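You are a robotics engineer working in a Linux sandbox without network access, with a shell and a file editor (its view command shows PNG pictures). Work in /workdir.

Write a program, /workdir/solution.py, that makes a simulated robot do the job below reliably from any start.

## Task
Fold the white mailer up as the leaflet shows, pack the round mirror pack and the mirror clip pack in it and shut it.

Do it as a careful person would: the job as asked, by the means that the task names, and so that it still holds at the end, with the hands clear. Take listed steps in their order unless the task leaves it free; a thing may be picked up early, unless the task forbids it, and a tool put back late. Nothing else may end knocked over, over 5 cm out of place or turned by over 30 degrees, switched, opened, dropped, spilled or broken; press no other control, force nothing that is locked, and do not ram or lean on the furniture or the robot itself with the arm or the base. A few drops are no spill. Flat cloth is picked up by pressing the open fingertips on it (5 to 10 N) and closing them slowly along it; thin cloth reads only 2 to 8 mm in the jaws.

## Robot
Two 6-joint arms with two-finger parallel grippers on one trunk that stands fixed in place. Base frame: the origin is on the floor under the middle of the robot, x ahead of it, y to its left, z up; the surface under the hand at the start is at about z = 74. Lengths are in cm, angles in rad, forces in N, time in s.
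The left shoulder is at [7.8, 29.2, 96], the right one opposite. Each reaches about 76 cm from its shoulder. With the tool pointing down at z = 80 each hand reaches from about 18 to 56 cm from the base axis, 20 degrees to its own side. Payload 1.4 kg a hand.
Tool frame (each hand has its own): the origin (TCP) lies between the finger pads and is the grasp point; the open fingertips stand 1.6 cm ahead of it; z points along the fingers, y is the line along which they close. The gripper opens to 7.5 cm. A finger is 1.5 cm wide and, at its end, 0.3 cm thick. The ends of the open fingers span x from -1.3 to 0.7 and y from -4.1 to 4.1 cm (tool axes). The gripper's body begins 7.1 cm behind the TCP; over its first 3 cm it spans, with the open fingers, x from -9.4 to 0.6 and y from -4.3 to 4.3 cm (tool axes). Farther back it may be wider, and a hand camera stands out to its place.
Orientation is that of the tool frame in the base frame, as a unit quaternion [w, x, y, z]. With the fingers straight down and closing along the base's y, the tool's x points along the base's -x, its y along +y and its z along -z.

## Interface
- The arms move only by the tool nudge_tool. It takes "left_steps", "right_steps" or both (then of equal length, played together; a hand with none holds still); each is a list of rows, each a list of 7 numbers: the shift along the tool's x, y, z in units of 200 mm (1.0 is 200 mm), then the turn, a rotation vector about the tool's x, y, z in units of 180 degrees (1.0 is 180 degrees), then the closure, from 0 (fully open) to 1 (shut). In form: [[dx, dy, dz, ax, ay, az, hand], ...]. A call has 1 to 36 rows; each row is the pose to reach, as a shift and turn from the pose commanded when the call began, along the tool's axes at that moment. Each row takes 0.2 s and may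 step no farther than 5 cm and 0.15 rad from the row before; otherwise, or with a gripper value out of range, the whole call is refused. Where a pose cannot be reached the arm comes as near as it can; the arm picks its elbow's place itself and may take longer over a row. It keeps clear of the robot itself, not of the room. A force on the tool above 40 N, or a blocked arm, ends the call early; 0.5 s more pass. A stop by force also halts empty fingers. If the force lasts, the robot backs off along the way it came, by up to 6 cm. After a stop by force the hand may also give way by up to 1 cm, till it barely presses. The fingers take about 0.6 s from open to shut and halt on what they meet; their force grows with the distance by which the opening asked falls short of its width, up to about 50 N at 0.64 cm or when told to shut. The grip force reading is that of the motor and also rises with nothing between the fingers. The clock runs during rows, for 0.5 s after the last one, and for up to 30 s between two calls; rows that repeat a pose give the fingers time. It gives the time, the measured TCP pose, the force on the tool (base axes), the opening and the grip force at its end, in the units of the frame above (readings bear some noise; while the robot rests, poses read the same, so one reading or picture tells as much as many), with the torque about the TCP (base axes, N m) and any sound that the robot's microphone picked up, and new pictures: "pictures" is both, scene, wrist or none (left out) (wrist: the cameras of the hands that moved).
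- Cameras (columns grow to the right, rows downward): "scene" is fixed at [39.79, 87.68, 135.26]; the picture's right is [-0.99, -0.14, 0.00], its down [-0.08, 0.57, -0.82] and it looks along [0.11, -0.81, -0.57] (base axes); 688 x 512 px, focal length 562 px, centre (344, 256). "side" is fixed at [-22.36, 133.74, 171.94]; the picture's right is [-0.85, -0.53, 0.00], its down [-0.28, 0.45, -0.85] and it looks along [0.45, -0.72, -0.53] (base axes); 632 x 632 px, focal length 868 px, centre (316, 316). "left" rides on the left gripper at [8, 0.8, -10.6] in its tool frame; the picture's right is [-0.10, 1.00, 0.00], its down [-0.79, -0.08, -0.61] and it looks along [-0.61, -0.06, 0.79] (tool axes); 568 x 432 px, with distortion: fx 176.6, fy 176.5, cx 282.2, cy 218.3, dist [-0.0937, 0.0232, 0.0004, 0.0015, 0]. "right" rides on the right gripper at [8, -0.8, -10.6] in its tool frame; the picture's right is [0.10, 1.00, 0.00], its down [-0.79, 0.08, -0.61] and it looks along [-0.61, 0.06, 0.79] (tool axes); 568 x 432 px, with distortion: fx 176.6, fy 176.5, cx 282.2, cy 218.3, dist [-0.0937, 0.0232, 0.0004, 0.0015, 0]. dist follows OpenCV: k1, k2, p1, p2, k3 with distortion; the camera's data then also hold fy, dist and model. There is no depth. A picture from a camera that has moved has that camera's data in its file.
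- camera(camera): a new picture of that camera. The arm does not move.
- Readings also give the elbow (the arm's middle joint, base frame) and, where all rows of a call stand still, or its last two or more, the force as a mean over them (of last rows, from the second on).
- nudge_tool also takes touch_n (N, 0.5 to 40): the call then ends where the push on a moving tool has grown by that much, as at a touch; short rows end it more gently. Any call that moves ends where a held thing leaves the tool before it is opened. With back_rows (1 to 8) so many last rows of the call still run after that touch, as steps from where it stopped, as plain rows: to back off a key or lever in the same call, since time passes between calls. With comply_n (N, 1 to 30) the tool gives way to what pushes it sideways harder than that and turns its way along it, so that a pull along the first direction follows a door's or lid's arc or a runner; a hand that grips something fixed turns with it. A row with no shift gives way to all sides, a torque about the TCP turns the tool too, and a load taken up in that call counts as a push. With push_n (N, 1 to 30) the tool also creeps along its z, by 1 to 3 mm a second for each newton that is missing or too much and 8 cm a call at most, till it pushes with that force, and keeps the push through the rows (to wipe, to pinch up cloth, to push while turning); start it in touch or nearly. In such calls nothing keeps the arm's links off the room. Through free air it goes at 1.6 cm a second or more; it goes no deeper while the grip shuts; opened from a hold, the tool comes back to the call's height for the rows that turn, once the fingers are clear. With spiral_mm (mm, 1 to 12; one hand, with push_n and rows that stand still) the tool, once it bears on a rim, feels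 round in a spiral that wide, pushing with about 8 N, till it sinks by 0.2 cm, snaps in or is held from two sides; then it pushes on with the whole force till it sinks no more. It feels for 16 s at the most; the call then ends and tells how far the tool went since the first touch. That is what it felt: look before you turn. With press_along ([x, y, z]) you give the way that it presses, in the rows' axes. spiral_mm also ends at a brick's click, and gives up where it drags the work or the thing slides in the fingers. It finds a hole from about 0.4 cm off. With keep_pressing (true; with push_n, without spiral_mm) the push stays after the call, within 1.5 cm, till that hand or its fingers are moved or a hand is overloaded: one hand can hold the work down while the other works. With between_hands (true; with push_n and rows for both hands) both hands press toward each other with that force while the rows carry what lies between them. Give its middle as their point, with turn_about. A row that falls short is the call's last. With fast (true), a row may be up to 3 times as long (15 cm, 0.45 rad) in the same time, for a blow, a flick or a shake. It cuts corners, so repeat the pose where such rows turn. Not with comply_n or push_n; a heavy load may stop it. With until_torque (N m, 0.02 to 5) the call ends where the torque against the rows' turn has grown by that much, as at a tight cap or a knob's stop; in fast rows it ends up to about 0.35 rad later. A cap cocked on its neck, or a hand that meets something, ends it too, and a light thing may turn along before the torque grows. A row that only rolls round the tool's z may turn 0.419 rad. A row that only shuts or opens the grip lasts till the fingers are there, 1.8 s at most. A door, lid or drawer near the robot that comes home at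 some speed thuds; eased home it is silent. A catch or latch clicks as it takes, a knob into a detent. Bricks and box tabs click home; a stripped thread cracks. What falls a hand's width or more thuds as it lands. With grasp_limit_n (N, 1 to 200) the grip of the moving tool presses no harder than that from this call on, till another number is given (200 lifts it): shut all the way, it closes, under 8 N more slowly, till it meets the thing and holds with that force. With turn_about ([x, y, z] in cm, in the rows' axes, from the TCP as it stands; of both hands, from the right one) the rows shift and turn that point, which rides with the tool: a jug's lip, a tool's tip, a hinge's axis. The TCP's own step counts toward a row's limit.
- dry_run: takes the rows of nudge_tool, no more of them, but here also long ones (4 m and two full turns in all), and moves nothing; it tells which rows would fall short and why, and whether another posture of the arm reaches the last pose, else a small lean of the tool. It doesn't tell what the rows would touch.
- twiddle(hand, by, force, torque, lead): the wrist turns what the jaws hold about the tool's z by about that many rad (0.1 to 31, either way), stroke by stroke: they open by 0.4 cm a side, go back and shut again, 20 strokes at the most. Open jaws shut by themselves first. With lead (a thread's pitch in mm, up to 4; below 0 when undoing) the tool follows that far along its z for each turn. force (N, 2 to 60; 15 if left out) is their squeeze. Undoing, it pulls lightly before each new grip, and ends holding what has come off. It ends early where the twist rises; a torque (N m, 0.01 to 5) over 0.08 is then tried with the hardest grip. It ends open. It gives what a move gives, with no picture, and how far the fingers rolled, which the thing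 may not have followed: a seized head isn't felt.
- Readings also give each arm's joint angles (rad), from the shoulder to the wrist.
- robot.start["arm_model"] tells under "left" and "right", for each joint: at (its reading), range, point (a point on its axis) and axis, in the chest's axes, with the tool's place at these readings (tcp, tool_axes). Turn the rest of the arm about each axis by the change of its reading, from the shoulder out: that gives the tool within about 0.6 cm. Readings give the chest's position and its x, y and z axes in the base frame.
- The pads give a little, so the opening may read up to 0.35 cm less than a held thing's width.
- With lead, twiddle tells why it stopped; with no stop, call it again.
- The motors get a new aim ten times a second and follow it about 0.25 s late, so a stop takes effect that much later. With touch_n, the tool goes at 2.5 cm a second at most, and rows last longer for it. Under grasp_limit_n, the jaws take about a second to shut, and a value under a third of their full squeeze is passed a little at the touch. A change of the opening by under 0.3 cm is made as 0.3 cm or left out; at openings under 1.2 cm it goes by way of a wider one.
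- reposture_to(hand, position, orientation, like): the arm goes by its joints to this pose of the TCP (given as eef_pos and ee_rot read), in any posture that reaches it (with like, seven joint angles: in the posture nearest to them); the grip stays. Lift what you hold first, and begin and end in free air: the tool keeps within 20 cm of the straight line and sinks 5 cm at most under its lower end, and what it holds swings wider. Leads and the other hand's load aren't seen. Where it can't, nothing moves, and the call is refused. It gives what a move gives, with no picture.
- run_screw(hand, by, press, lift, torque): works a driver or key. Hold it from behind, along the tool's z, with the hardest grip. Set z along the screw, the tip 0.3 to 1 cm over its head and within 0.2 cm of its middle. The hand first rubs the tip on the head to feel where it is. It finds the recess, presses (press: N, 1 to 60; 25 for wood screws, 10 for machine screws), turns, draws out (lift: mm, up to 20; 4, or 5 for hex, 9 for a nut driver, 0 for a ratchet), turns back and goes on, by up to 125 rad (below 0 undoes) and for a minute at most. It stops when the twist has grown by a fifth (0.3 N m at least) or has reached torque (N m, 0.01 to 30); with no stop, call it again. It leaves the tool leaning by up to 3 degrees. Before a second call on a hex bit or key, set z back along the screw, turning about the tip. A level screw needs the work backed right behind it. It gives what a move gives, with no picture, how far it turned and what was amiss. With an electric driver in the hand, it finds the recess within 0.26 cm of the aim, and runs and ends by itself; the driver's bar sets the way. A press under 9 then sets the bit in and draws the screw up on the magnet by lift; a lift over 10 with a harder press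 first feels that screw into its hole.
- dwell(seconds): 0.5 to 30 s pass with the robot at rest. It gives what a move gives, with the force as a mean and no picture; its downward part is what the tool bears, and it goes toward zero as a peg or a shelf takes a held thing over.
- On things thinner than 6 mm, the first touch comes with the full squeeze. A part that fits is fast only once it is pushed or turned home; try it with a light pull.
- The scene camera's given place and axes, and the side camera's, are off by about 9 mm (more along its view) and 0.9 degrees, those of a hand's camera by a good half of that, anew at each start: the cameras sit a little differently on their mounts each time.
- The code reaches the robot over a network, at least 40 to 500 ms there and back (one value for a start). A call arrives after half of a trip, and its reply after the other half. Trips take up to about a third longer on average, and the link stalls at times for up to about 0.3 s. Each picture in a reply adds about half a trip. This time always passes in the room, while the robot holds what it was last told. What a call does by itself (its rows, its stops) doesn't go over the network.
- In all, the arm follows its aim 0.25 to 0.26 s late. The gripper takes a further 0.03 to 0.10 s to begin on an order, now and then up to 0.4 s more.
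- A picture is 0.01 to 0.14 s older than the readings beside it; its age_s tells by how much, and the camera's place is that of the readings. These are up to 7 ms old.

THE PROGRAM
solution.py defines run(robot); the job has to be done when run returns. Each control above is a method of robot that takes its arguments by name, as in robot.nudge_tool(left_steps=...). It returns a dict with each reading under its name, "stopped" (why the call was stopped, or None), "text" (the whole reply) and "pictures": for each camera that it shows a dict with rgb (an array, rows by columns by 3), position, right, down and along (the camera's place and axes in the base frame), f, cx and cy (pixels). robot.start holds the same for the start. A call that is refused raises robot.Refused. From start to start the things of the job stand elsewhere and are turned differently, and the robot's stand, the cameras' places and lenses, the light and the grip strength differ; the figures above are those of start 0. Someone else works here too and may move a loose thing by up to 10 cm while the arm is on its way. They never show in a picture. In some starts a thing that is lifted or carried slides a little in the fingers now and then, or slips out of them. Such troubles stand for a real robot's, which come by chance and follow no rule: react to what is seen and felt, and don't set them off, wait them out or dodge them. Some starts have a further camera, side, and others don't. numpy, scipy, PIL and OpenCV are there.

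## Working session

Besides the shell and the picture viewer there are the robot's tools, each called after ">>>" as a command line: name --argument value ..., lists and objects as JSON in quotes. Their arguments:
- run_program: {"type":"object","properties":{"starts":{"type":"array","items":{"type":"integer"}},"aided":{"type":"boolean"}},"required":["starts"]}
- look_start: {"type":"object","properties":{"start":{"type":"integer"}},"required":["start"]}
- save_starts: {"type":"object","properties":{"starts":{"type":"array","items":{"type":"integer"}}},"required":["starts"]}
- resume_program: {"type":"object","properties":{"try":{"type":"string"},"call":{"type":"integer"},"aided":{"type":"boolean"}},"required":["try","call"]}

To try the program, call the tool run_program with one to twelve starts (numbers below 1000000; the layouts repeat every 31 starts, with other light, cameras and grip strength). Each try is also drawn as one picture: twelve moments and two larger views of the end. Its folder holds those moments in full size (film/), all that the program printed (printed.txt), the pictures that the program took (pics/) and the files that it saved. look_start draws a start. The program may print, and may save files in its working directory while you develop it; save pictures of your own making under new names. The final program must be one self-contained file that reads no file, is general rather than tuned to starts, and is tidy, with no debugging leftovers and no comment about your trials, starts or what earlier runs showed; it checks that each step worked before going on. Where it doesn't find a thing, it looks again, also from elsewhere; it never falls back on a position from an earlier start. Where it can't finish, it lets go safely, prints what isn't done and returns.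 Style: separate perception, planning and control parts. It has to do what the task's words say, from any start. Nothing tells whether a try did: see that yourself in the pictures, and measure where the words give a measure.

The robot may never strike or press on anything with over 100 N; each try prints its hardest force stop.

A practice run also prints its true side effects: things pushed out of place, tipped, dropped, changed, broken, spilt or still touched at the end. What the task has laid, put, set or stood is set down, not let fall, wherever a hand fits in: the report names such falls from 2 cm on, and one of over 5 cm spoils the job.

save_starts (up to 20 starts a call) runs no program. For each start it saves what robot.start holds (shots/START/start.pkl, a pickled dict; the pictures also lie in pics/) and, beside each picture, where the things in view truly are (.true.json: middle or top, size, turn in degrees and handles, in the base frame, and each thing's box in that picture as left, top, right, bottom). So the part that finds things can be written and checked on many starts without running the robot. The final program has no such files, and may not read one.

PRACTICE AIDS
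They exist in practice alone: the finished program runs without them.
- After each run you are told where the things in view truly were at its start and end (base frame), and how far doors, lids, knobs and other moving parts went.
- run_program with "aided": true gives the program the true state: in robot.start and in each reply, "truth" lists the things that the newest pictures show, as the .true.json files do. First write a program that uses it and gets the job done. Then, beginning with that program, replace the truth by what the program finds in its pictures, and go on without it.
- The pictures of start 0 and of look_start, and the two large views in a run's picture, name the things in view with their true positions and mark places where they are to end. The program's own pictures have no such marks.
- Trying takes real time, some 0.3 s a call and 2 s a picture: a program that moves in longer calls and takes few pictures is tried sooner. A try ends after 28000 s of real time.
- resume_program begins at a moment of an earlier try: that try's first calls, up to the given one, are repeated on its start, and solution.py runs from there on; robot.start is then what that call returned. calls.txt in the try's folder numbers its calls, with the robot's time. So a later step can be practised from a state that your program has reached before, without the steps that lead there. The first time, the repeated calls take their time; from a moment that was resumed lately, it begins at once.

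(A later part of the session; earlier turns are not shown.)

```bash
cd /workdir && cat src/4_control.py
```

```text
# ======================================================================================
# Control
# ======================================================================================

Target = namedtuple('Target', 'pose opening wrench speed rows')
Row = namedtuple('Row', 'commands targets')
MOST_ROWS, LONGEST_ROW, WIDEST_TURN = 36, 4.9, 0.145


def read_pose(reply, name):
    w, x, y, z = reply[f'{name}_ee_rot']
    return pose(Rotation.from_quat((x, y, z, w)).as_matrix(), reply[f'{name}_eef_pos'])


class Hand:
    """One arm: what it reads, what it was last told, and how to tell it to reach true poses."""

    def __init__(self, name, start):
        self.name = name
        self.command = read_pose(start, name)
        mount = inverse(self.command) @ camera_pose(start['pictures'][name])
        self.arm = Arm(start['arm_model'][name], np.array(start['chest position']), mount)
        self.doubt = 0.0                # how far the robot's command may be from this one
        self.trend = np.zeros(6)        # the way each joint last moved
        self.read(start)
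        self.target = Target(self.pose, self.opening, np.zeros(6), 0, 0)

    def read(self, reply):
        self.measured, self.opening = read_pose(reply, self.name), reply[f'{self.name}_opening']
        self.q = self.arm.solve(self.measured, np.array(reply[f'{self.name}_joint angles'])[Arm.JOINTS], true=False)[0]

    @property
    def pose(self):
        return self.arm.true_chain(self.q)[0]

    def stay(self):
        self.target = Target(self.pose, self.target.opening, np.zeros(6), 0, 0)

    def commands(self, path):
        """For each target, the pose to ask for: ahead by the joints' friction and by their give."""
        arm, trend, commands = self.arm, self.trend, []
        last_q = arm.solve(self.target.pose, self.q)[0]
        last_give = arm.deflection(last_q, self.target.wrench)
        for target in path:
            q, miss = arm.solve(target.pose, last_q)
            if miss > 0.8:
                raise Trouble(f'a pose is out of the {self.name} arm\'s reach')
            give = arm.deflection(q, target.wrench)
            motion, ease = q - last_q + 0.1 * (give - last_give), 2 / max(target.rows, 1)
            way = np.where(np.abs(motion) > 0.0003 * ease, np.sign(motion), trend)
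            trend = trend + np.clip(way - trend, -ease, ease)
            aim = q + trend * arm.friction_lag(q) + give - Arm.DRIFT
            commands.append(arm.chain(np.clip(aim, arm.low + 0.01, arm.high - 0.01))[0])
            last_q, last_give = q, give
        return commands, trend

    def row(self, command, opening):
        step = inverse(self.command) @ command
        closure = np.clip(1 - opening / SPAN, 0, 1)
        return [float(v) for v in (*step[:3, 3] / 20, *to_rotvec(step[:3, :3]) / np.pi, closure)]


def interpolate(routes):
    """Routes of targets, played together, as equally long paths with one target a row."""
    longest = max(map(len, routes))
    routes = [route + route[-1:] * (longest - len(route)) for route in routes]
    paths = [[] for _ in routes]
    for i in range(1, longest):
        count = 1
        for a, b in (route[i - 1:i + 1] for route in routes):
            distance, angle = gap(a.pose, b.pose)
            count = max(count, b.rows, distance / b.speed, angle / min(0.1, 0.08 * b.speed),
                        np.linalg.norm(b.wrench - a.wrench) / (3 * b.speed))
        for path, (a, b) in zip(paths, (route[i - 1:i + 1] for route in routes)):
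            path += [Target(between(a.pose, b.pose, u, TIP), a.opening + u * (b.opening - a.opening),
                            a.wrench + u * (b.wrench - a.wrench), b.speed, b.rows)
                     for u in np.linspace(0, 1, int(np.ceil(count - 1e-6)) + 1)[1:]]
    return paths


def within_limits(last, rows):
    """The rows, with more put in wherever a command steps too far from the one before."""
    steps = []
    for row in rows:
        parts = np.max([np.divide(gap(a, b), (LONGEST_ROW, WIDEST_TURN)) for a, b in zip(last, row.commands)])
        steps += [row._replace(commands=[between(a, b, u, ZERO) for a, b in zip(last, row.commands)])
                  for u in np.linspace(0, 1, int(parts) + 2)[1:]]
        last = row.commands
    return steps


class Motion:
    """All talk with the robot."""

    def __init__(self, robot):
        self.robot = robot
        self.hands = {name: Hand(name, robot.start) for name in HANDS}
        self.clicks = 0

    def call(self, tool, **arguments):
        try:
            reply = getattr(self.robot, tool)(**arguments)
        except self.robot.Refused as refusal:
            raise Trouble(f'{tool} was refused: {refusal}') from refusal
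        if 'left_eef_pos' in reply:
            for hand in self.hands.values():
                hand.read(reply)
        self.clicks += sum(line.count('click') for line in reply['text'].splitlines() if line.startswith('heard'))
        return reply

    def wait(self, seconds):
        self.call('dwell', seconds=seconds)

    def view(self, name, picture=None):
        picture = picture or self.call('camera', camera=name)['pictures'][name]
        own, other = self.hands[name], self.hands[OTHER[name]]
        solids = own.arm.solids(own.q, own.opening)[:-1] + other.arm.solids(other.q, other.opening)
        return View(picture, own.arm.camera(own.q), solids)

    def follow(self, routes, hold=1, grip=None):
        """Plays routes of targets (by hand's name); then `hold` rows stand still."""
        hands = [self.hands[name] for name in routes]
        paths = interpolate([[hand.target] + routes[hand.name] for hand in hands])
        commands, trends = zip(*(hand.commands(path) for hand, path in zip(hands, paths)))
        for hand, trend in zip(hands, trends):
            hand.trend = trend
        rows = [Row(*pair) for pair in zip(zip(*commands), zip(*paths))]
        rows += rows[-1:] * hold
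        while rows:
            rows = within_limits([hand.command for hand in hands], rows)
            rows = rows[self.play(hands, rows[:MOST_ROWS], {} if grip is None else {'grasp_limit_n': grip}):]

    def play(self, hands, rows, options):
        """Sends rows to the robot, and tells how many of them are done."""
        steps = {f'{hand.name}_steps': [hand.row(row.commands[k], row.targets[k].opening) for row in rows]
                 for k, hand in enumerate(hands)}
        reply = self.call('nudge_tool', **steps, **options)
        slip = re.search(r'row (\d+).*left the tool', reply['stopped'] or '')
        short = re.search(r'out of reach.*?row (\d+).*short by ([\d.]+) cm and ([\d.]+) rad', reply['text'])
        done = int((slip or short)[1]) if slip or short else len(rows)
        for hand, command, target in zip(hands, *rows[done - 1]):
            hand.command, hand.target = command, target
        # Card that slides off open jaws is reported like a dropped load, and does no harm.
        if slip and any(hand.target.opening > 0.5 for hand in hands):
            self.take_stop(resuming=[hand for hand in self.hands.values() if hand not in hands])
        elif reply['stopped']:
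            self.take_stop(resuming=[])
            for hand in self.hands.values():
                hand.stay()
            raise Trouble(reply['stopped'].split(';')[0])
        elif short:
            for hand in hands:
                hand.doubt += 0.1 + float(short[2]) + 5 * float(short[3])
            if max(hand.doubt for hand in hands) > 1.5:
                raise Trouble('an arm fell short of its way')
        return done

    def take_stop(self, resuming):
        """A stop leaves both hands commanded to where they stand; those resuming go back to their commands."""
        commands = [hand.command for hand in resuming]
        for hand in self.hands.values():
            hand.command, hand.doubt = hand.measured, 0.1
        for hand, command in zip(resuming, commands):
            self.play([hand], within_limits([hand.command], [Row([command], [hand.target])] * 2), {})

    def anchor(self, name):
        """Makes sure, in free air, that the robot holds the very command that the hand believes."""
        hand = self.hands[name]
        if hand.doubt:
            x, y, z, w = Rotation.from_matrix(hand.command[:3, :3]).as_quat()
            self.call('reposture_to', hand=name, position=hand.command[:3, 3].tolist(),
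                      orientation=[float(v) for v in (w, x, y, z)], like=np.insert(hand.q, 2, 0).tolist())
            hand.doubt = 0.0


class Work:
    """The hands as seen from a frame on the table; if mirrored, left and right change places."""

    def __init__(self, motion, frame, mirrored=False):
        self.motion, self.frame, self.wait = motion, frame, motion.wait
        self.flip = np.diag([1, -1 if mirrored else 1, 1, 1.0])
        self.hands = {role: motion.hands[OTHER[role] if mirrored else role] for role in HANDS}

    def local(self, M):
        return self.flip @ inverse(self.frame) @ M @ self.flip

    def tip(self, role, point=TIP):
        return apply(self.local(self.hands[role].pose), point)

    def aim(self, role):
        return self.local(self.hands[role].target.pose)

    def opening(self, role):
        return self.hands[role].opening

    def targets(self, role, route):
        M, opening, targets = self.aim(role), self.hands[role].target.opening, []
        to_base = (self.frame @ self.flip)[:3, :3]
        for w in route:
            p = apply(M, w.point) if w.p is None else w.p
            M = placing(w.point, p + w.shift, M[:3, :3] if w.R is None else w.R)
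            opening = opening if w.opening is None else w.opening
            wrench = np.r_[to_base @ w.force, self.flip[1, 1] * to_base @ w.torque]
            targets.append(Target(self.frame @ self.flip @ M @ self.flip, opening, wrench, w.speed, w.rows))
        return targets

    def reaches(self, role, route):
        hand = self.hands[role]
        return all(hand.arm.reaches(target.pose, hand.q) for target in self.targets(role, route))

    def first_reachable(self, role, waypoints):
        hand = self.hands[role]
        within_reach = (w for w in waypoints if hand.arm.solve(self.targets(role, [w])[0].pose, hand.q)[1] < 0.3)
        return next(within_reach, waypoints[-1])

    def move(self, left=None, right=None, hold=1, grip=None):
        routes = {self.hands[role].name: self.targets(role, route if isinstance(route, list) else [route])
                  for role, route in zip(HANDS, (left, right)) if route is not None}
        self.motion.follow(routes, hold, grip)


# ---- Skills: each plays its routes and reacts to what the hands feel ----------------------------

def drag(work, mailer, frame, force=7):
    """Both hands press on the card and slide it to a new frame."""
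    level, down, change = vec(1, 1, 0), -force * UP, inverse(mailer.frame) @ frame
    grips = [grip for grip in drag_grips(mailer, frame) if all(
        work.reaches(role, [w.but(0, 0, -2), w.but(0, 0, 8), w.but(p=apply(change, w.p) - 2 * UP)])
        for role, w in grip.items())]
    if not grips:
        raise GiveUp('the mailer lies out of reach')
    work.move(*(pressing(w.p[:2], w.R, 0.6 * force, 10) for w in grips[0].values()))
    goals, pull, distance = {role: apply(change, work.tip(role)) for role in HANDS}, 0.55, np.inf
    for _ in range(30):
        rests = {role: (goals[role] - work.tip(role)) * level for role in HANDS}
        distance, before = max(map(np.linalg.norm, rests.values())), distance
        pull = min(1.0, pull + 0.1 * (distance > before - 0.3))
        if distance < 0.5:
            break
        work.move(*(Waypoint(work.tip(role) + rest * min(1.1, 2 / distance), speed=0.8,
                             force=down + pull * force * rest / max(distance, 1))
                    for role, rest in rests.items()), hold=0)
    work.move(*([Waypoint(work.tip(role), force=down, speed=1)] + letting_up(8) for role in HANDS))


def tow(work, frame):
    """The left hand takes the front wall between its fingers and leads the mailer to a new frame."""
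    grip = Waypoint(vec(-6.5, 2.5, 4), leaning(-90, -90, 20))
    if sideways(work.frame):
        work.move(over_the_top()[::-1])
    work.move([grip.but(0, 0, 9, opening=4.1), grip.but(speed=1.5)])
    work.move(Waypoint(opening=0), hold=6, grip=20)
    work = Work(work.motion, frame)
    work.move(grip.but(0, 0, 0.1, speed=1))
    work.move(Waypoint(opening=4.1), hold=2)
    work.move([by(0, 0, 10)] + over_the_top() * sideways(frame))


def lift_flap(work, flap, tries, force=15):
    """Pinches a flat flap between its hinge and its edge, and levers the edge up."""
    R, down = astride(flap.outward, flap.lean), -force * UP
    room = flap.room + (0, 0.3, -0.25)[tries % 3]
    middle = vec(TIP[0] - np.clip(5 * R[2, 0], -0.7, 0.7), 0, TIP[2])
    aim = place = flap.hinge + flap.outward * (flap.length + room - SPAN / 2)
    work.move([Waypoint(place + 9 * UP, R, SPAN, middle), Waypoint(place + 3 * UP, point=middle)])
    for retry in (True, True, False):
        work.move([Waypoint(aim + UP, point=middle, speed=1), Waypoint(aim, point=middle, speed=0.4),
                   Waypoint(force=down, speed=1)])
        error = (work.tip('left', middle) - place) @ flap.outward
        if abs(error) < 0.2 or not retry:
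            break
        aim = aim - error * flap.outward
        work.move([Waypoint(speed=1.5), by(0, 0, 1.5, speed=1)])
    # The outer finger sticks on the table unless the hand draws it a little toward the edge.
    drawn = down - 1.5 * flap.outward
    work.move(Waypoint(opening=SPAN - max(0.35, room + error), force=drawn), hold=4, grip=30)
    work.move(Waypoint(opening=flap.length - 2.2, force=drawn), hold=3, grip=13)
    pivot = fingertip(-R[:, 1] @ flap.outward, work.opening('left'), middle[0])
    work.move(flap_pivot(flap, R, pivot, apply(work.aim('left'), pivot) * (1, 1, 0) + 0.1 * UP, down))
    work.wait(flap.rest + 4 * tries)
    work.move([Waypoint(opening=SPAN, force=0.8 * down), Waypoint(speed=1), by(*(2 * flap.outward + 2.6 * UP), speed=1),
               by(*(3 * flap.outward + 5 * UP), R=R)])


def hold_floor(work, spot, R, force):
    work.move(right=pressing(spot, R, force, 10))


def raise_back_wall(work, mailer, top):
    hold_floor(work, (-2, -3), leaning(90, 10, 30), 16)
    work.move(wing_scoop() if mailer['back'] < 10 else wing_approach(mailer))
    work.move(Waypoint(opening=0), hold=8, grip=25)
    if not 0.08 < work.opening('left') < 0.8:
        raise Trouble('the jaws missed the wing')
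    work.move(back_wall_overfold(mailer['back'], top))
    work.wait(25)
    work.move(back_wall_return())
    work.move(Waypoint(opening=4.5), hold=3)
    work.move(wing_release())
    work.move(right=letting_up(10))


def raise_front_wall(work, mailer, top, force=19):
    def braced(route):
        work.move(route, [Waypoint(force=vec(-0.6 * w.force[0], 0, -force)) for w in route])

    approach, fold, back = front_wall_sweep(mailer['front'], top)
    hold_floor(work, (1.8, -5.5), leaning(85, 80, 27), force)
    work.move(approach, grip=30)
    braced(fold)
    work.wait(25)
    braced(back)
    work.move(by(-1, 1, 6))
    work.move(right=letting_up(10))


def ease_front_wall(work, angle):
    hold_floor(work, (0, -6.5), leaning(90, 90, 22), 12)
    work.move(front_wall_ease(angle))
    work.move(right=letting_up(10))


def fold_ear(work, mailer, wall, top):
    """The holding fingers also keep the front wall from tipping in, which would wedge its ear on the side wall."""
    fold, back = ear_fold(mailer, wall, top)
    hold_floor(work, (-4.4 if wall == 'front' else 0, -5.5), leaning(90, 90, 20), 12)
    work.move(fold)
    work.wait(15)
    work.move(back)
    work.move(right=letting_up(10))


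def right_wall(work, mailer, wall):
    """Pushes an ear down on the floor, which sets its wall upright."""
    grip = ear_handle(mailer, wall, mailer[wall])
    work.move([grip.but(-2, 0, 7, opening=3.6), grip.but(-0.5, 0, 3), grip.but(speed=1)])
    work.move(Waypoint(opening=0), hold=6, grip=8)
    work.move(ear_handle(mailer, wall, 92).but(force=-4 * UP, speed=0.4), hold=5)
    work.move(Waypoint(opening=3.6), hold=3)
    work.move([by(-0.5, 0, 3, speed=1.5), by(-2, 0, 4)])


def seat_side_wall(work, light=6, firm=25):
    """A hard pinch brings the tabs over their slots; as the jaws let go, the gripper's body presses them in."""
    work.move([on_side_wall(0, 3.4, speed=0.7).but(0, -0.4, 2), on_side_wall(0, 3.4, speed=0.6).but(0, -0.4, 0.8),
               on_side_wall(light, 3.4, speed=0.3).but(0, -0.4, 0)])
    clicks = work.motion.clicks
    for force in (light, firm, firm):
        work.move([on_side_wall(force, 1.1, rows=8), on_side_wall(force, 0, rows=3)], hold=6, grip=45)
        if work.opening('left') < 0.55:
            raise Trouble('the side wall has slipped off the finger')
        work.move([on_side_wall(firm, 0, rows=14), on_side_wall(firm, 1.4, rows=4)], hold=4, grip=7)
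        if work.motion.clicks > clicks:
            break
    eased = on_side_wall(0, 1.4)
    work.move([eased.but(0, 0, 0.3, speed=1), eased.but(2, -0.3, 8.5, speed=1.5)], grip=20)


def raise_outer_wall(work, mailer):
    """Lifts a flat outer wall by its inner wall, where that is bent too far for a finger to roll both."""
    start, slope = mailer['left outer'], mailer['left outer'] + bend_of(mailer)
    hold_floor(work, (0, -5.5), leaning(90, 90, 20), 14)
    work.move([inner_wall_handle(start, slope, 7).but(opening=4.5, speed=3), inner_wall_handle(start, slope)])
    work.move(Waypoint(opening=0), hold=8, grip=30)
    if not 0.08 < work.opening('left') < 0.8:
        raise Trouble('the jaws missed the inner wall')
    work.move([inner_wall_handle(*state) for state in np.linspace((start, slope), (80, 110), 6)])
    work.wait(10)
    work.move([inner_wall_handle(outer, 105) for outer in (65, 50, 40)])
    work.move([Waypoint(opening=3.5, rows=4), inner_wall_handle(40, 105, 5).but(speed=2)])
    work.move(right=letting_up(10))


def raise_side_wall(work, mailer):
    up, back = side_wall_raise(mailer)
    hold_floor(work, (0, -5.5), leaning(90, 90, 20), 14)
    work.move(up, grip=30)
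    work.wait(8)
    work.move(back)
    work.move(right=letting_up(10))


def close_side_wall(work, mailer):
    """Rolls a side wall over the ears and presses it down until its tabs click home."""
    hold_floor(work, (-3.2, -5), leaning(90, 90, 20), 14)
    approach, roll = side_wall_roll(mailer)
    work.move(approach, grip=30)
    work.move(roll)
    if work.tip('left')[2] > apply(work.aim('left'), TIP)[2] + 1.8:
        raise Trouble('the inner wall did not go down')
    work.wait(8)
    seat_side_wall(work)
    work.move(right=letting_up(10))


def choose_grasp(work, pack, frame):
    """The pack's place, its yaw as the jaws will hold it, and the tool's axes, within the arm's reach."""
    frame, shoulder = work.local(frame), work.local(pose(p=work.hands['left'].arm.points[1]))[:3, 3]
    p = frame[:3, 3]
    beyond = 1.5 * (p - shoulder) * (1, 1, 0) / np.linalg.norm((p - shoulder)[:2])
    for yaw, R in grasp_axes(pack, frame, shoulder):
        if work.reaches('left', [hovering(p + beyond + 5 * UP, R), *reaching_for(p + beyond, R)]):
            return p, yaw, R
    raise GiveUp(f'the {pack.name} lies out of reach')


def grasp_pack(work, pack, p, R):
    work.move(reaching_for(p, R))
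    work.move(Waypoint(opening=0), hold=8, grip=25)
    check_hold(work, pack)


def holds(work, pack):
    return abs(work.opening('left') - pack.size[1]) < 0.6


def check_hold(work, pack):
    if not holds(work, pack):
        raise Trouble(f'the {pack.name} is not in the jaws, which are {work.opening("left"):.1f} cm apart')


def carry_pack(work, pack, p, R, height):
    """Lifts the held pack so high and sets it down at p; if the way is barred, where it came from."""
    def set_down(spot, axes):
        work.move(Waypoint(spot + (1.1 + height) * UP, axes, point=GRASP_POINT, speed=2))
        check_hold(work, pack)
        work.move(setting_down(spot, axes))
        check_hold(work, pack)
        work.move(Waypoint(opening=min(SPAN, pack.size[1] + 1.2)), hold=3)
        work.move(by(0, 0, max(height, 7), speed=2))

    origin = apply(work.aim('left'), GRASP_POINT) - 1.1 * UP, work.aim('left')[:3, :3]
    try:
        work.move([by(0, 0, 1.5, speed=1), by(0, 0, height - 1.5, speed=2)])
        check_hold(work, pack)
        set_down(p, R)
    except Trouble:
        if holds(work, pack):
            work.move(by(0, 0, 1.1 + height - work.tip('left', GRASP_POINT)[2], speed=1.5))
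            set_down(*origin)
        raise


def hold_tray(work):
    hold_floor(work, (-3.4, -4), leaning(90, 72, 25), 16)


def crease_by_handle(work, routes, squeeze, rest):
    approach, fold, back = routes
    hold_tray(work)
    work.move(approach)
    work.move(Waypoint(opening=1.9, speed=1))
    work.move(Waypoint(opening=0), hold=6, grip=squeeze)
    if not 0.08 < work.opening('left') < 1.0:
        raise Trouble(f'the jaws missed the flap and are {work.opening("left"):.1f} cm apart')
    work.move(fold)
    work.wait(rest)
    work.move(back)
    work.move(Waypoint(opening=3.5), hold=2)
    work.move(by(*(-7 * work.aim('left')[:3, 2])))
    work.move(right=letting_up(10))


def flatten_wing(work, mailer, top):
    fold, back = wing_flatten(mailer, top)
    hold_tray(work)
    work.move(fold, grip=20)
    work.wait(15)
    work.move(back)
    work.move(right=letting_up(10))


def lower_lid(work, mailer, depth):
    """The left hand swings the lid over from behind until it stays leaning forward."""
    start, stop = rise_of(mailer), wall_stop('front', -9.8)
    first = lid_push(start, start + 10)
    work.move([first.but(4, 0, 3, speed=3), first])
    work.move(right=[stop.but(-5, 0, 4, speed=3), stop.but(-1.5, 0, 0, speed=3), stop])
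    work.move([lid_push(start, rise) for rise in np.linspace(start, 60, 6)])
    work.move(right=by(-10, 0, 3))
    work.move([lid_push(start, rise) for rise in np.linspace(55, depth, 2)])
    work.wait(3)
    work.move([lid_push(start, rise, 0) for rise in (58, 70, 80)] + [Waypoint(vec(12, 0, 13), from_behind(45))])


def shut_lid(work, mailer, top):
    """The right hand leads the lid's front corner down and the tuck flap in, while the left one backs up the box."""
    def braced(*route):
        work.move([stop.pushing(-max(w.force[0] - 0.5, 0) * EX, 0.05) for w in route], list(route))

    stop, clear, extra = wall_stop('back', 12), Waypoint(vec(-16, 0, 22), pointing(0, 70), SPAN), ZERO
    first = lid_corner(rise_of(mailer), mailer['tuck'])
    work.move([stop.but(3, 0, 1, speed=3), stop])
    work.move(right=[clear, first.but(0, 0, 3, speed=3), first.but(0, 0, 0.5)], grip=40)
    for corner in tuck_way(mailer, top):
        corner = corner.but(*(0.1 * extra), force=corner.force + extra)
        braced(corner)
        behind = corner.p - work.tip('right', corner.point) + (work.tip('left') - stop.p) * EX
        extra = extra + np.clip(1.5 * behind * (1, 0, 1), -1.2, 1.2)
    shut = lid_corner(0, 90, 15, 60)
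    braced(lid_corner(8, 95, 15, 58), shut, shut.but(force=-14 * UP))
    work.wait(25)
    work.move([Waypoint(), by(5, 0, 5)], [Waypoint(speed=1), by(-2, 0, 4, speed=1.5), clear])
```

```bash
cd /workdir && cat src/5_job.py
```

```text
# ======================================================================================
# The job
# ======================================================================================

# A step's skill gets the hands (w), the mailer as its side sees it (m) and the number of earlier tries (n).
# Its outcome gives the angles at which the creases are expected to come to rest.
Step = namedtuple('Step', 'name station side skill outcome')
MOST_TRIES = 6
SIDE_WALL = {f'left {panel}': 90 for panel in ('outer', 'top', 'inner', 'front ear', 'back ear')}


def wall_steps(mailer, edge):
    """The front and the back wall can be overfolded only while their ears stand out."""
    if mailer['back'] < 10 and mailer['left wing'] < 11:
        yield Step('lifting a wing', 'back', 'left', lambda w, m, n: lift_flap(w, WING_FLAP, n), {'left wing': 16})
    if mailer['back'] < 74:
        yield Step('raising the back wall', 'back', 'left', lambda w, m, n: raise_back_wall(w, m, 158),
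                   {'back': 83, 'lid': -27, 'left wing': 15, 'left back ear': -41, 'right back ear': -41})
    if mailer['front'] < LIFTED and not front_overhangs(edge):
        yield Step('lifting the front wall', 'front', 'left',
                   lambda w, m, n: lift_flap(w, FRONT_FLAP, n), {'front': 11})
    if mailer['front'] < 76:
        yield Step('raising the front wall', 'front' if front_overhangs(edge) else 'sweep', 'left',
                   lambda w, m, n: raise_front_wall(w, m, 155 + 3 * n),
                   {'front': 90, 'left front ear': -42, 'right front ear': -42})
    if mailer['front'] > 89:
        yield Step('easing the front wall', 'tray', 'left',
                   lambda w, m, n: ease_front_wall(w, 79 - 3 * n), {'front': 84})


def ear_steps(mailer, side):
    for wall in ('front', 'back'):
        if mailer[f'{side} {wall} ear'] < 75 and mailer[f'{side} outer'] < 20:
            yield Step(f'folding the {side} {wall} ear', 'tray', side,
                       lambda w, m, n, wall=wall: fold_ear(w, m, wall, 135 + 4 * n), {f'left {wall} ear': 84})


def side_wall_steps(mailer, side, latched, tries):
    """A side wall rolls over the ears only if their walls stand upright; the first one closed keeps them so."""
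    outer, bend = mailer[f'{side} outer'], bend_of(mailer.for_side(side))
    if outer + bend < 6:
        yield Step(f'lifting the {side} wall', 'tray', side,
                   lambda w, m, n: lift_flap(w, INNER_FLAP, n), {'left inner': 13})
    if outer < 20 and bend > 40:
        yield Step(f'raising the {side} wall', 'tray', side, lambda w, m, n: raise_outer_wall(w, m), {'left outer': 42})
    if outer + bend < 50:
        yield Step(f'raising the {side} wall', 'tray', side, lambda w, m, n: raise_side_wall(w, m),
                   {'left outer': 48, 'left top': 3, 'left inner': 14})
    for wall in ('back', 'front'):
        name = f'righting the {wall} wall'
        if not latched and bend < 40 and mailer[wall] < 87 - 3 * tries[name]:
            yield Step(name, 'tray', side, lambda w, m, n, wall=wall: right_wall(w, m, wall), {wall: 90})
    yield Step(f'closing the {side} wall', 'tray', side, lambda w, m, n: close_side_wall(w, m),
               {'front': 88, 'back': 88, **SIDE_WALL})


def tray_steps(mailer, edge, latched, tries):
    """The steps still needed to make a tray of the blank, in the leaflet's order."""
    open_sides = [side for side in HANDS if side not in latched]
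    if not any(tries[f'folding the {name}'] and mailer[name] > 40 for name in CREASES if name.endswith('ear')):
        yield from wall_steps(mailer, edge)
    for side in open_sides:
        yield from ear_steps(mailer, side)
    for side in open_sides:
        yield from side_wall_steps(mailer, side, latched, tries)


def lid_steps(mailer):
    """The steps still needed to shut the packed tray. Only the tuck flap, once inside, keeps the lid down."""
    rise = rise_of(mailer)
    if rise < 6:
        return
    for side in HANDS:
        if mailer[f'{side} wing'] < 42:
            yield Step(f'creasing the {side} wing', 'lid flaps', side,
                       lambda w, m, n: crease_by_handle(w, wing_crease(m), 12, 4), {'left wing': 57, 'lid': -20})
        if mailer[f'{side} wing'] < (93 if mailer['tuck'] < 42 else 84):
            yield Step(f'folding the {side} wing', 'lid flaps', side,
                       lambda w, m, n: flatten_wing(w, m, 172 + 2 * n), {'left wing': 97, 'lid': -17})
    if mailer['tuck'] < 42:
        yield Step('creasing the tuck flap', 'tuck', 'left',
                   lambda w, m, n: crease_by_handle(w, tuck_crease(m, 92), 40, 20), {'tuck': 54})
    if rise > 82:
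        yield Step('lowering the lid', 'shut', 'left',
                   lambda w, m, n: lower_lid(w, m, 47 - 6 * n), {'lid': 16, 'back': 91})
    yield Step('shutting the lid', 'shut' if rise > 60 else 'half shut', 'left',
               lambda w, m, n: shut_lid(w, m, 124 + 2 * n), {'lid': 91, 'back': 91, 'tuck': 89})


class Job:
    def __init__(self, robot):
        self.motion = Motion(robot)
        self.first_views = [self.motion.view(name, robot.start['pictures'][name]) for name in HANDS]
        self.table, self.edge, self.mailer = TABLE, 0, None
        self.packs = {}                 # where each pack was last seen
        self.latched = set()            # the sides whose tabs have clicked home
        self.tries = Counter()
        self.stages = [('finding the mailer', self.survey), ('making room', self.make_room),
                       ('folding the tray', self.fold_tray), ('packing', self.pack), ('shutting the lid', self.shut)]

    def run(self):
        try:
            while self.stages:
                self.stages[0][1]()
                self.stages.pop(0)
            print('The mailer is folded, packed and shut.')
        except (GiveUp, Trouble) as reason:
            print(f'Gave up ({reason}). Not done: {", ".join(name for name, _ in self.stages)}.')
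            self.back_out()

    # ---- Moving about and looking ----------------------------------------------------------

    def on_table(self, side='left'):
        return Work(self.motion, planar(0, 0, 0, self.table), side == 'right')

    def at_mailer(self, side='left'):
        return Work(self.motion, self.mailer.frame, side == 'right')

    def stand_by(self, *offset):
        x, y = np.clip(self.mailer.frame[:2, 3], (34, -8), (44, 8))
        Work(self.motion, planar(x, y, 0, self.table)).move(*both(STANDBY.but(*offset)), hold=2)

    def back_out(self):
        """Lets go, draws the hands straight back and lifts them; a hand that holds the card down goes last."""
        for hand in sorted(self.motion.hands.values(), key=lambda hand: hand.opening < 0.1):
            work = self.on_table(hand.name)
            hand.stay()
            try:
                work.move(Waypoint(opening=0 if hand.opening < 0.1 else 3.5 if hand.opening < 1 else SPAN), hold=4)
                if work.tip('left')[2] < 15 or work.aim('left')[2, 2] > -0.7:
                    work.move(work.first_reachable('left', [by(*(-7 * work.aim('left')[:3, 2] + lift * UP), speed=1.5)
                                                            for lift in (0, 2, -2, 4)] + [by(0, 0, 5)]))
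                work.move(by(0, 0, max(0.1, 15 - work.tip('left')[2])))
                self.motion.anchor(hand.name)
            except Trouble as trouble:
                print(f'The {hand.name} hand could not back out: {trouble}')

    def attempt(self, name, action):
        """Runs an action, counts the try, and backs out of it if it goes wrong; tells whether it ran through."""
        if self.tries[name] >= MOST_TRIES:
            raise GiveUp(f'{name} failed {MOST_TRIES} times')
        self.tries[name] += 1
        try:
            action()
            return True
        except Trouble as trouble:
            print(f'Trouble with {name}: {trouble}')
            self.back_out()
            return False

    def look(self, outcome=None):
        """Brings the mailer's place and angles up to date."""
        for offset in (ZERO, (0, 3, 7), (-2, -3, 3)):
            self.stand_by(*offset)
            for name in HANDS:
                self.motion.anchor(name)
            if self.observe([self.motion.view(name) for name in HANDS], outcome or {}):
                return
        raise GiveUp('the mailer is lost from sight')

    def observe(self, views, outcome):
        fixed = {crease: angle for side in self.latched for crease, angle in for_side(SIDE_WALL, side).items()}
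        if len(self.latched) == 2:
            fixed['front'] = 89
        for view in views:
            view.table_edge = self.edge
        seen = track(views, self.mailer.folded(fixed), outcome, fixed)
        self.mailer = seen or self.mailer
        return seen is not None

    # ---- Finding the mailer --------------------------------------------------------------------

    def survey(self):
        """Finds the flat blank, calibrates the arms on it and finds the table's edge."""
        views = self.first_views
        for _ in range(4):
            self.on_table().move(*both(ASIDE))
            blank = guess_blank(views)
            calibrated = blank is not None and self.calibrate_on(blank)
            self.on_table().move(*both(OVERVIEW), hold=2)
            views = [self.motion.view(name) for name in HANDS]
            if calibrated:
                self.table, self.edge = self.mailer.frame[2, 3], find_table_edge(views, self.mailer)
                self.on_table().move(*both(ASIDE))
                return
        raise GiveUp('the flat mailer was not found')

    def calibrate_on(self, blank):
        """Tells whether the arms' errors and the blank's place could be found."""
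        sightings = self.calibration_tour(blank)
        if len(sightings) < len(CALIBRATION_TOUR) + 3:
            return False
        self.mailer, misses = calibrate({name: hand.arm for name, hand in self.motion.hands.items()}, sightings, blank)
        return max(misses[-1], np.percentile(misses, 75)) < 0.5

    def calibration_tour(self, blank):
        """Each hand looks at the flat blank from several poses; a last look shows whether it has stayed put."""
        sightings = []
        centre = planar(*np.clip(blank.frame[:2, 3], (36, -2), (39, 5)), 0, self.table)
        for name, tour in (('left', CALIBRATION_TOUR), ('right', CALIBRATION_TOUR), ('left', CALIBRATION_TOUR[:1])):
            work = Work(self.motion, centre, name == 'right')
            for waypoint in tour:
                if work.reaches('left', [waypoint]):
                    work.move(waypoint, hold=3)
                    camera = sight_blank(self.motion.view(name), blank)
                    if camera is not None:
                        sightings.append((name, self.motion.hands[name].q, camera))
            self.on_table(name).move(ASIDE)
        return sightings

    # ---- The packs -----------------------------------------------------------------------------

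    def side_for(self, pack):
        y = self.packs[pack][1, 3]
        return 'left' if y > 8 else 'right' if y < -8 else pack.hand

    def see_pack(self, pack, views):
        sighting = find_pack(views, pack, self.mailer)
        if sighting is not None:
            self.packs[pack] = sighting.frame
        return sighting is not None

    def search_pack(self, pack):
        for side in (pack.hand, OTHER[pack.hand]):
            for waypoint in SEARCH_TOUR:
                self.on_table(side).move(waypoint, hold=2)
                found = self.see_pack(pack, [self.motion.view(side)])
                if found:
                    break
            self.on_table(side).move(ASIDE)
            if found:
                return
        raise GiveUp(f'the {pack.name} was not found')

    def take(self, pack):
        """Hovers over a pack until it is seen where it was expected, and grasps it.

        Gives the side, the pack's yaw as the jaws hold it and the tool's axes, as that side sees them."""
        for higher in (0, 0, 3, 6):
            side = self.side_for(pack)
            work, before = self.on_table(side), self.packs[pack]
            p, yaw, R = choose_grasp(work, pack, before)
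            work.move([hovering(p, R).but(0, 0, 5), hovering(p, R).but(0, 0, higher)], hold=2)
            if not self.see_pack(pack, [self.motion.view(side)]):
                work.move(by(0, 0, 6))
                self.search_pack(pack)
            elif gap(before, self.packs[pack])[0] < 1.5:
                p, yaw, R = choose_grasp(work, pack, self.packs[pack])
                work.move(hovering(p, R))
                grasp_pack(work, pack, p, R)
                return side, yaw, R
        raise Trouble(f'the {pack.name} keeps moving')

    def carry(self, pack, goal, height):
        """Brings a pack to a frame and looks at it there."""
        side, yaw, R = self.take(pack)
        work = self.on_table(side)
        seat = work.local(goal)
        carry_pack(work, pack, seat[:3, 3], turn(UP, wrap(heading_of(seat) + 70, 180) - 70 - yaw) @ R, height)
        self.packs[pack] = goal
        seen = self.see_pack(pack, [self.motion.view(side)])
        work.move([by(0, 0, 5), ASIDE])
        if not seen:
            self.search_pack(pack)

    def park(self, pack, taken):
        side = self.side_for(pack)
        self.on_table(side).move(ASIDE, hold=2)
        ground = free_ground([self.motion.view(side)], self.table, self.edge)
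        spot = parking_spot(ground, taken, self.packs[pack][:2, 3], self.motion.hands[side].arm.points[1])
        if spot is None:
            raise GiveUp(f'there is no free place for the {pack.name}')
        self.carry(pack, planar(*spot, -20 * SIGN[side], self.table), 2)

    def make_room(self):
        """Moves the packs out of the area in which the mailer will be folded."""
        stations = plan_stations(self.edge)
        stops = [stations[name].frame(self.table) for name in ('back', 'front', 'tray')]
        taken = work_area([self.mailer.frame] + stops)
        wider = cv2.dilate(taken.astype(np.uint8), np.ones((7, 7), np.uint8)) > 0
        for pack in PACKS:
            self.search_pack(pack)
            while taken[cell_of(self.packs[pack][:2, 3])]:
                self.attempt(f'moving the {pack.name} aside', lambda: self.park(pack, wider))

    def pack(self):
        for pack in PACKS:
            set_down = False
            while not (set_down and is_packed(pack, self.packs[pack], self.mailer)):
                self.bring_to('tray')
                self.search_pack(pack)
                self.on_table(OTHER[self.side_for(pack)]).move(ASIDE)
                seat = self.mailer.frame @ planar(*PACK_SEATS[pack.name], 90, CARD)
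                set_down = self.attempt(f'packing the {pack.name}', lambda: self.carry(pack, seat, 10))
                self.look()

    # ---- The mailer ----------------------------------------------------------------------------

    def bring_to(self, name):
        station = plan_stations(self.edge)[name]
        frame = station.frame(self.table)
        while not station.holds(self.mailer):
            if self.mailer['front'] > 60:
                self.on_table('right').move(ASIDE)
                self.attempt(f'moving the mailer for {name}', lambda: tow(self.at_mailer(), frame))
            else:
                self.attempt(f'moving the mailer for {name}', lambda: drag(self.at_mailer(), self.mailer, frame))
            self.mailer = Mailer(frame, self.mailer.angles)
            self.look()
        self.tries[f'moving the mailer for {name}'] = 0

    def work_through(self, steps):
        """Does the first step that the mailer's state calls for and looks again, until none is left."""
        self.look()
        while (step := next(steps(), None)) is not None:
            self.bring_to(step.station)
            again, clicks = self.tries[step.name], self.motion.clicks
            work, mailer = self.at_mailer(step.side), self.mailer.for_side(step.side)
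            ran_through = self.attempt(step.name, lambda: step.skill(work, mailer, again))
            closing = step.name.startswith('closing')
            if closing and self.motion.clicks > clicks:
                self.latched.add(step.side)
            self.look(for_side(step.outcome, step.side))
            # A click between two calls goes unheard: a wall that stays shut through a second press is fast, too.
            if closing and ran_through and is_closed(mailer) and is_closed(self.mailer.for_side(step.side)):
                self.latched.add(step.side)

    def fold_tray(self):
        self.work_through(lambda: tray_steps(self.mailer, self.edge, self.latched, self.tries))

    def shut(self):
        self.work_through(lambda: lid_steps(self.mailer))


def run(robot):
    Job(robot).run()
```

```bash
cd /workdir && cat src/1_models.py | sed -n 1,200p
```

```text
"""Folds a mailer from its flat blank, packs the two mirror packs in it and shuts it.

Lengths are in cm, forces in N, torques in N m and angles in degrees (arm joints in rad).
The mailer's frame has its origin on the table under the middle of its floor, x toward the lid,
y to the left and z up. The parts of this file: geometry, models, perception, planning, control
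and the job itself.
"""
import re
from collections import Counter, namedtuple
from copy import copy
from dataclasses import dataclass, field, replace

import cv2
import numpy as np
from scipy.ndimage import map_coordinates, maximum_filter1d
from scipy.optimize import least_squares
from scipy.spatial.transform import Rotation


class Trouble(Exception):
    """A motion was cut short or could not be made; the step may be tried again."""


class GiveUp(Exception):
    """The job cannot be finished."""


# ======================================================================================
# Geometry
# ======================================================================================

EX, EY, UP = np.eye(3)
ZERO = np.zeros(3)
HANDS = ('left', 'right')
SIGN = {'left': 1, 'right': -1}
OTHER = {'left': 'right', 'right': 'left'}


def vec(*values):
    return np.array(values, float)


def cross(a, b):
    return np.stack([a[..., 1] * b[..., 2] - a[..., 2] * b[..., 1],
                     a[..., 2] * b[..., 0] - a[..., 0] * b[..., 2],
                     a[..., 0] * b[..., 1] - a[..., 1] * b[..., 0]], -1)


def from_rotvec(v):
    return cv2.Rodrigues(np.asarray(v, float))[0]


def to_rotvec(R):
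    return Rotation.from_matrix(R).as_rotvec()


def turn(axis, degrees):
    return from_rotvec(np.radians(degrees) * axis)


def pose(R=np.eye(3), p=ZERO):
    M = np.eye(4)
    M[:3, :3], M[:3, 3] = R, p
    return M


def inverse(M):
    return pose(M[:3, :3].T, -M[:3, :3].T @ M[:3, 3])


def apply(M, points):
    return np.asarray(points, float) @ M[:3, :3].T + M[:3, 3]


def twist(x):
    """The pose given by a rotation vector and a shift."""
    return pose(from_rotvec(x[:3]), x[3:6])


def planar(x, y, heading, z=0.0):
    return pose(turn(UP, heading), (x, y, z))


def heading_of(M):
    return np.degrees(np.arctan2(M[1, 0], M[0, 0]))


def wrap(degrees, period=360):
    return (degrees + period / 2) % period - period / 2


def placing(point, p, R):
    """The pose with orientation R that brings its own `point` to p."""
    return pose(R, np.asarray(p, float) - R @ np.asarray(point, float))


def between(A, B, share, point):
    """The pose part way from A to B; `point` moves on a straight line."""
    R = A[:3, :3] @ from_rotvec(share * to_rotvec(A[:3, :3].T @ B[:3, :3]))
    return placing(point, (1 - share) * apply(A, point) + share * apply(B, point), R)


def gap(A, B):
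    """Distance (cm) and angle (rad) between two poses."""
    return np.linalg.norm(A[:3, 3] - B[:3, 3]), np.linalg.norm(to_rotvec(A[:3, :3].T @ B[:3, :3]))


# ======================================================================================
# Models: the mailer, the packs, the gripper and the arm
# ======================================================================================

TABLE = 74.0                    # height of the table; the calibration refines it
CARD = 0.3                      # thickness of the board
HALF_DEPTH = 6.65               # floor: middle to the front and back creases
HALF_WIDTH = 10.83              # floor: middle to the side creases
WALL = 6.65                     # height of a wall's panel
LID_CREASE, TUCK_CREASE, TUCK_END = 13.37, 26.32, 32.5
WING_CREASE, WING_END = 9.72, 15.35
EAR_CREASE = 10.5
TOP_CREASE, INNER_CREASE, INNER_END = 17.53, 18.21, 24.65

Panel = namedtuple('Panel', 'parent hinge axis outline')


def lay_out_blank():
    """The panels as they lie in the flat blank. Every crease stands at 90 in the shut box."""
    def both_sides(half):
        return half + [(x, -y) for x, y in reversed(half)]

    panels = {
        'floor': (None, (0, 0), EY, both_sides([(HALF_DEPTH, HALF_WIDTH), (-HALF_DEPTH, HALF_WIDTH)])),
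        'front': ('floor', (-HALF_DEPTH, 0), EY,
                  both_sides([(-HALF_DEPTH, EAR_CREASE), (-HALF_DEPTH - WALL, EAR_CREASE)])),
        'back': ('floor', (HALF_DEPTH, 0), -EY, both_sides([(LID_CREASE, EAR_CREASE), (HALF_DEPTH, EAR_CREASE)])),
        'lid': ('back', (LID_CREASE, 0), -EY, both_sides([(TUCK_CREASE, WING_CREASE), (LID_CREASE, WING_CREASE)])),
        'tuck': ('lid', (TUCK_CREASE, 0), -EY,
                 both_sides([(TUCK_END, 7), (31.8, 8.4), (30.4, 9.1), (TUCK_CREASE, 9.1)]))}
    ear = [(6.95, EAR_CREASE), (13.05, EAR_CREASE), (12.85, 14.2), (11.5, 16.65), (7.4, 16.65), (6.95, 16.3)]
    wing = [(13.75, WING_CREASE), (25.75, WING_CREASE), (23.7, WING_END), (19, WING_END), (17, 14.1),
            (15.2, 12.6), (14.2, 11.3)]
    outer = [(-6.75, HALF_WIDTH), (6.75, HALF_WIDTH), (6.75, TOP_CREASE), (-6.75, TOP_CREASE)]
    top = [(-6.35, TOP_CREASE), (6.35, TOP_CREASE), (6.35, INNER_CREASE), (-6.35, INNER_CREASE)]
    inner = [(-6.35, INNER_CREASE), (6.35, INNER_CREASE), (6.1, INNER_END), (-6.1, INNER_END)]
    for side, s in SIGN.items():
        for name, parent, crease, outline in (
                ('front ear', 'front', EAR_CREASE, [(-x, y) for x, y in reversed(ear)]),
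                ('back ear', 'back', EAR_CREASE, ear), ('wing', 'lid', WING_CREASE, wing),
                ('outer', 'floor', HALF_WIDTH, outer), ('top', f'{side} outer', TOP_CREASE, top),
                ('inner', f'{side} top', INNER_CREASE, inner)):
            panels[f'{side} {name}'] = (parent, (0, s * crease), s * EX, [(x, s * y) for x, y in outline][::s])
    return {name: Panel(parent, vec(*hinge, CARD / 2), axis, np.array(outline, float))
            for name, (parent, hinge, axis, outline) in panels.items()}


PANELS = lay_out_blank()
CREASES = [name for name in PANELS if name != 'floor']


def panel_frames(angles):
    """For each panel, the map from its place in the flat blank to its place when folded."""
    frames = {'floor': np.eye(4)}
    for name in CREASES:
        panel = PANELS[name]
        R = turn(panel.axis, angles.get(name, 0))
        frames[name] = frames[panel.parent] @ pose(R, panel.hinge - R @ panel.hinge)
    return frames


def carried_by(name):
    """A panel and all that hang on it."""
    return [name] + [n for child in CREASES if PANELS[child].parent == name for n in carried_by(child)]


def within(name, points, margin=0.0):
    """Which points of the blank's plane lie in a panel's (convex) outline."""
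    corners = PANELS[name].outline
    along = np.roll(corners, -1, 0) - corners
    outward = np.c_[along[:, 1], -along[:, 0]] / np.linalg.norm(along, axis=1)[:, None]
    return (points[..., :2] @ outward.T < (corners * outward).sum(1) + margin).all(-1)


def for_side(angles, side):
    swap = OTHER if side == 'right' else {}
    return {' '.join(swap.get(word, word) for word in name.split()): angle for name, angle in angles.items()}


@dataclass
class Mailer:
    frame: np.ndarray
    angles: dict = field(default_factory=lambda: dict.fromkeys(CREASES, 0.0))

    def __getitem__(self, crease):
        return self.angles[crease]

    def folded(self, changes):
        return Mailer(self.frame, {**self.angles, **changes})

    def shifted(self, x, y, heading):
        return Mailer(self.frame @ planar(x, y, heading), self.angles)
```

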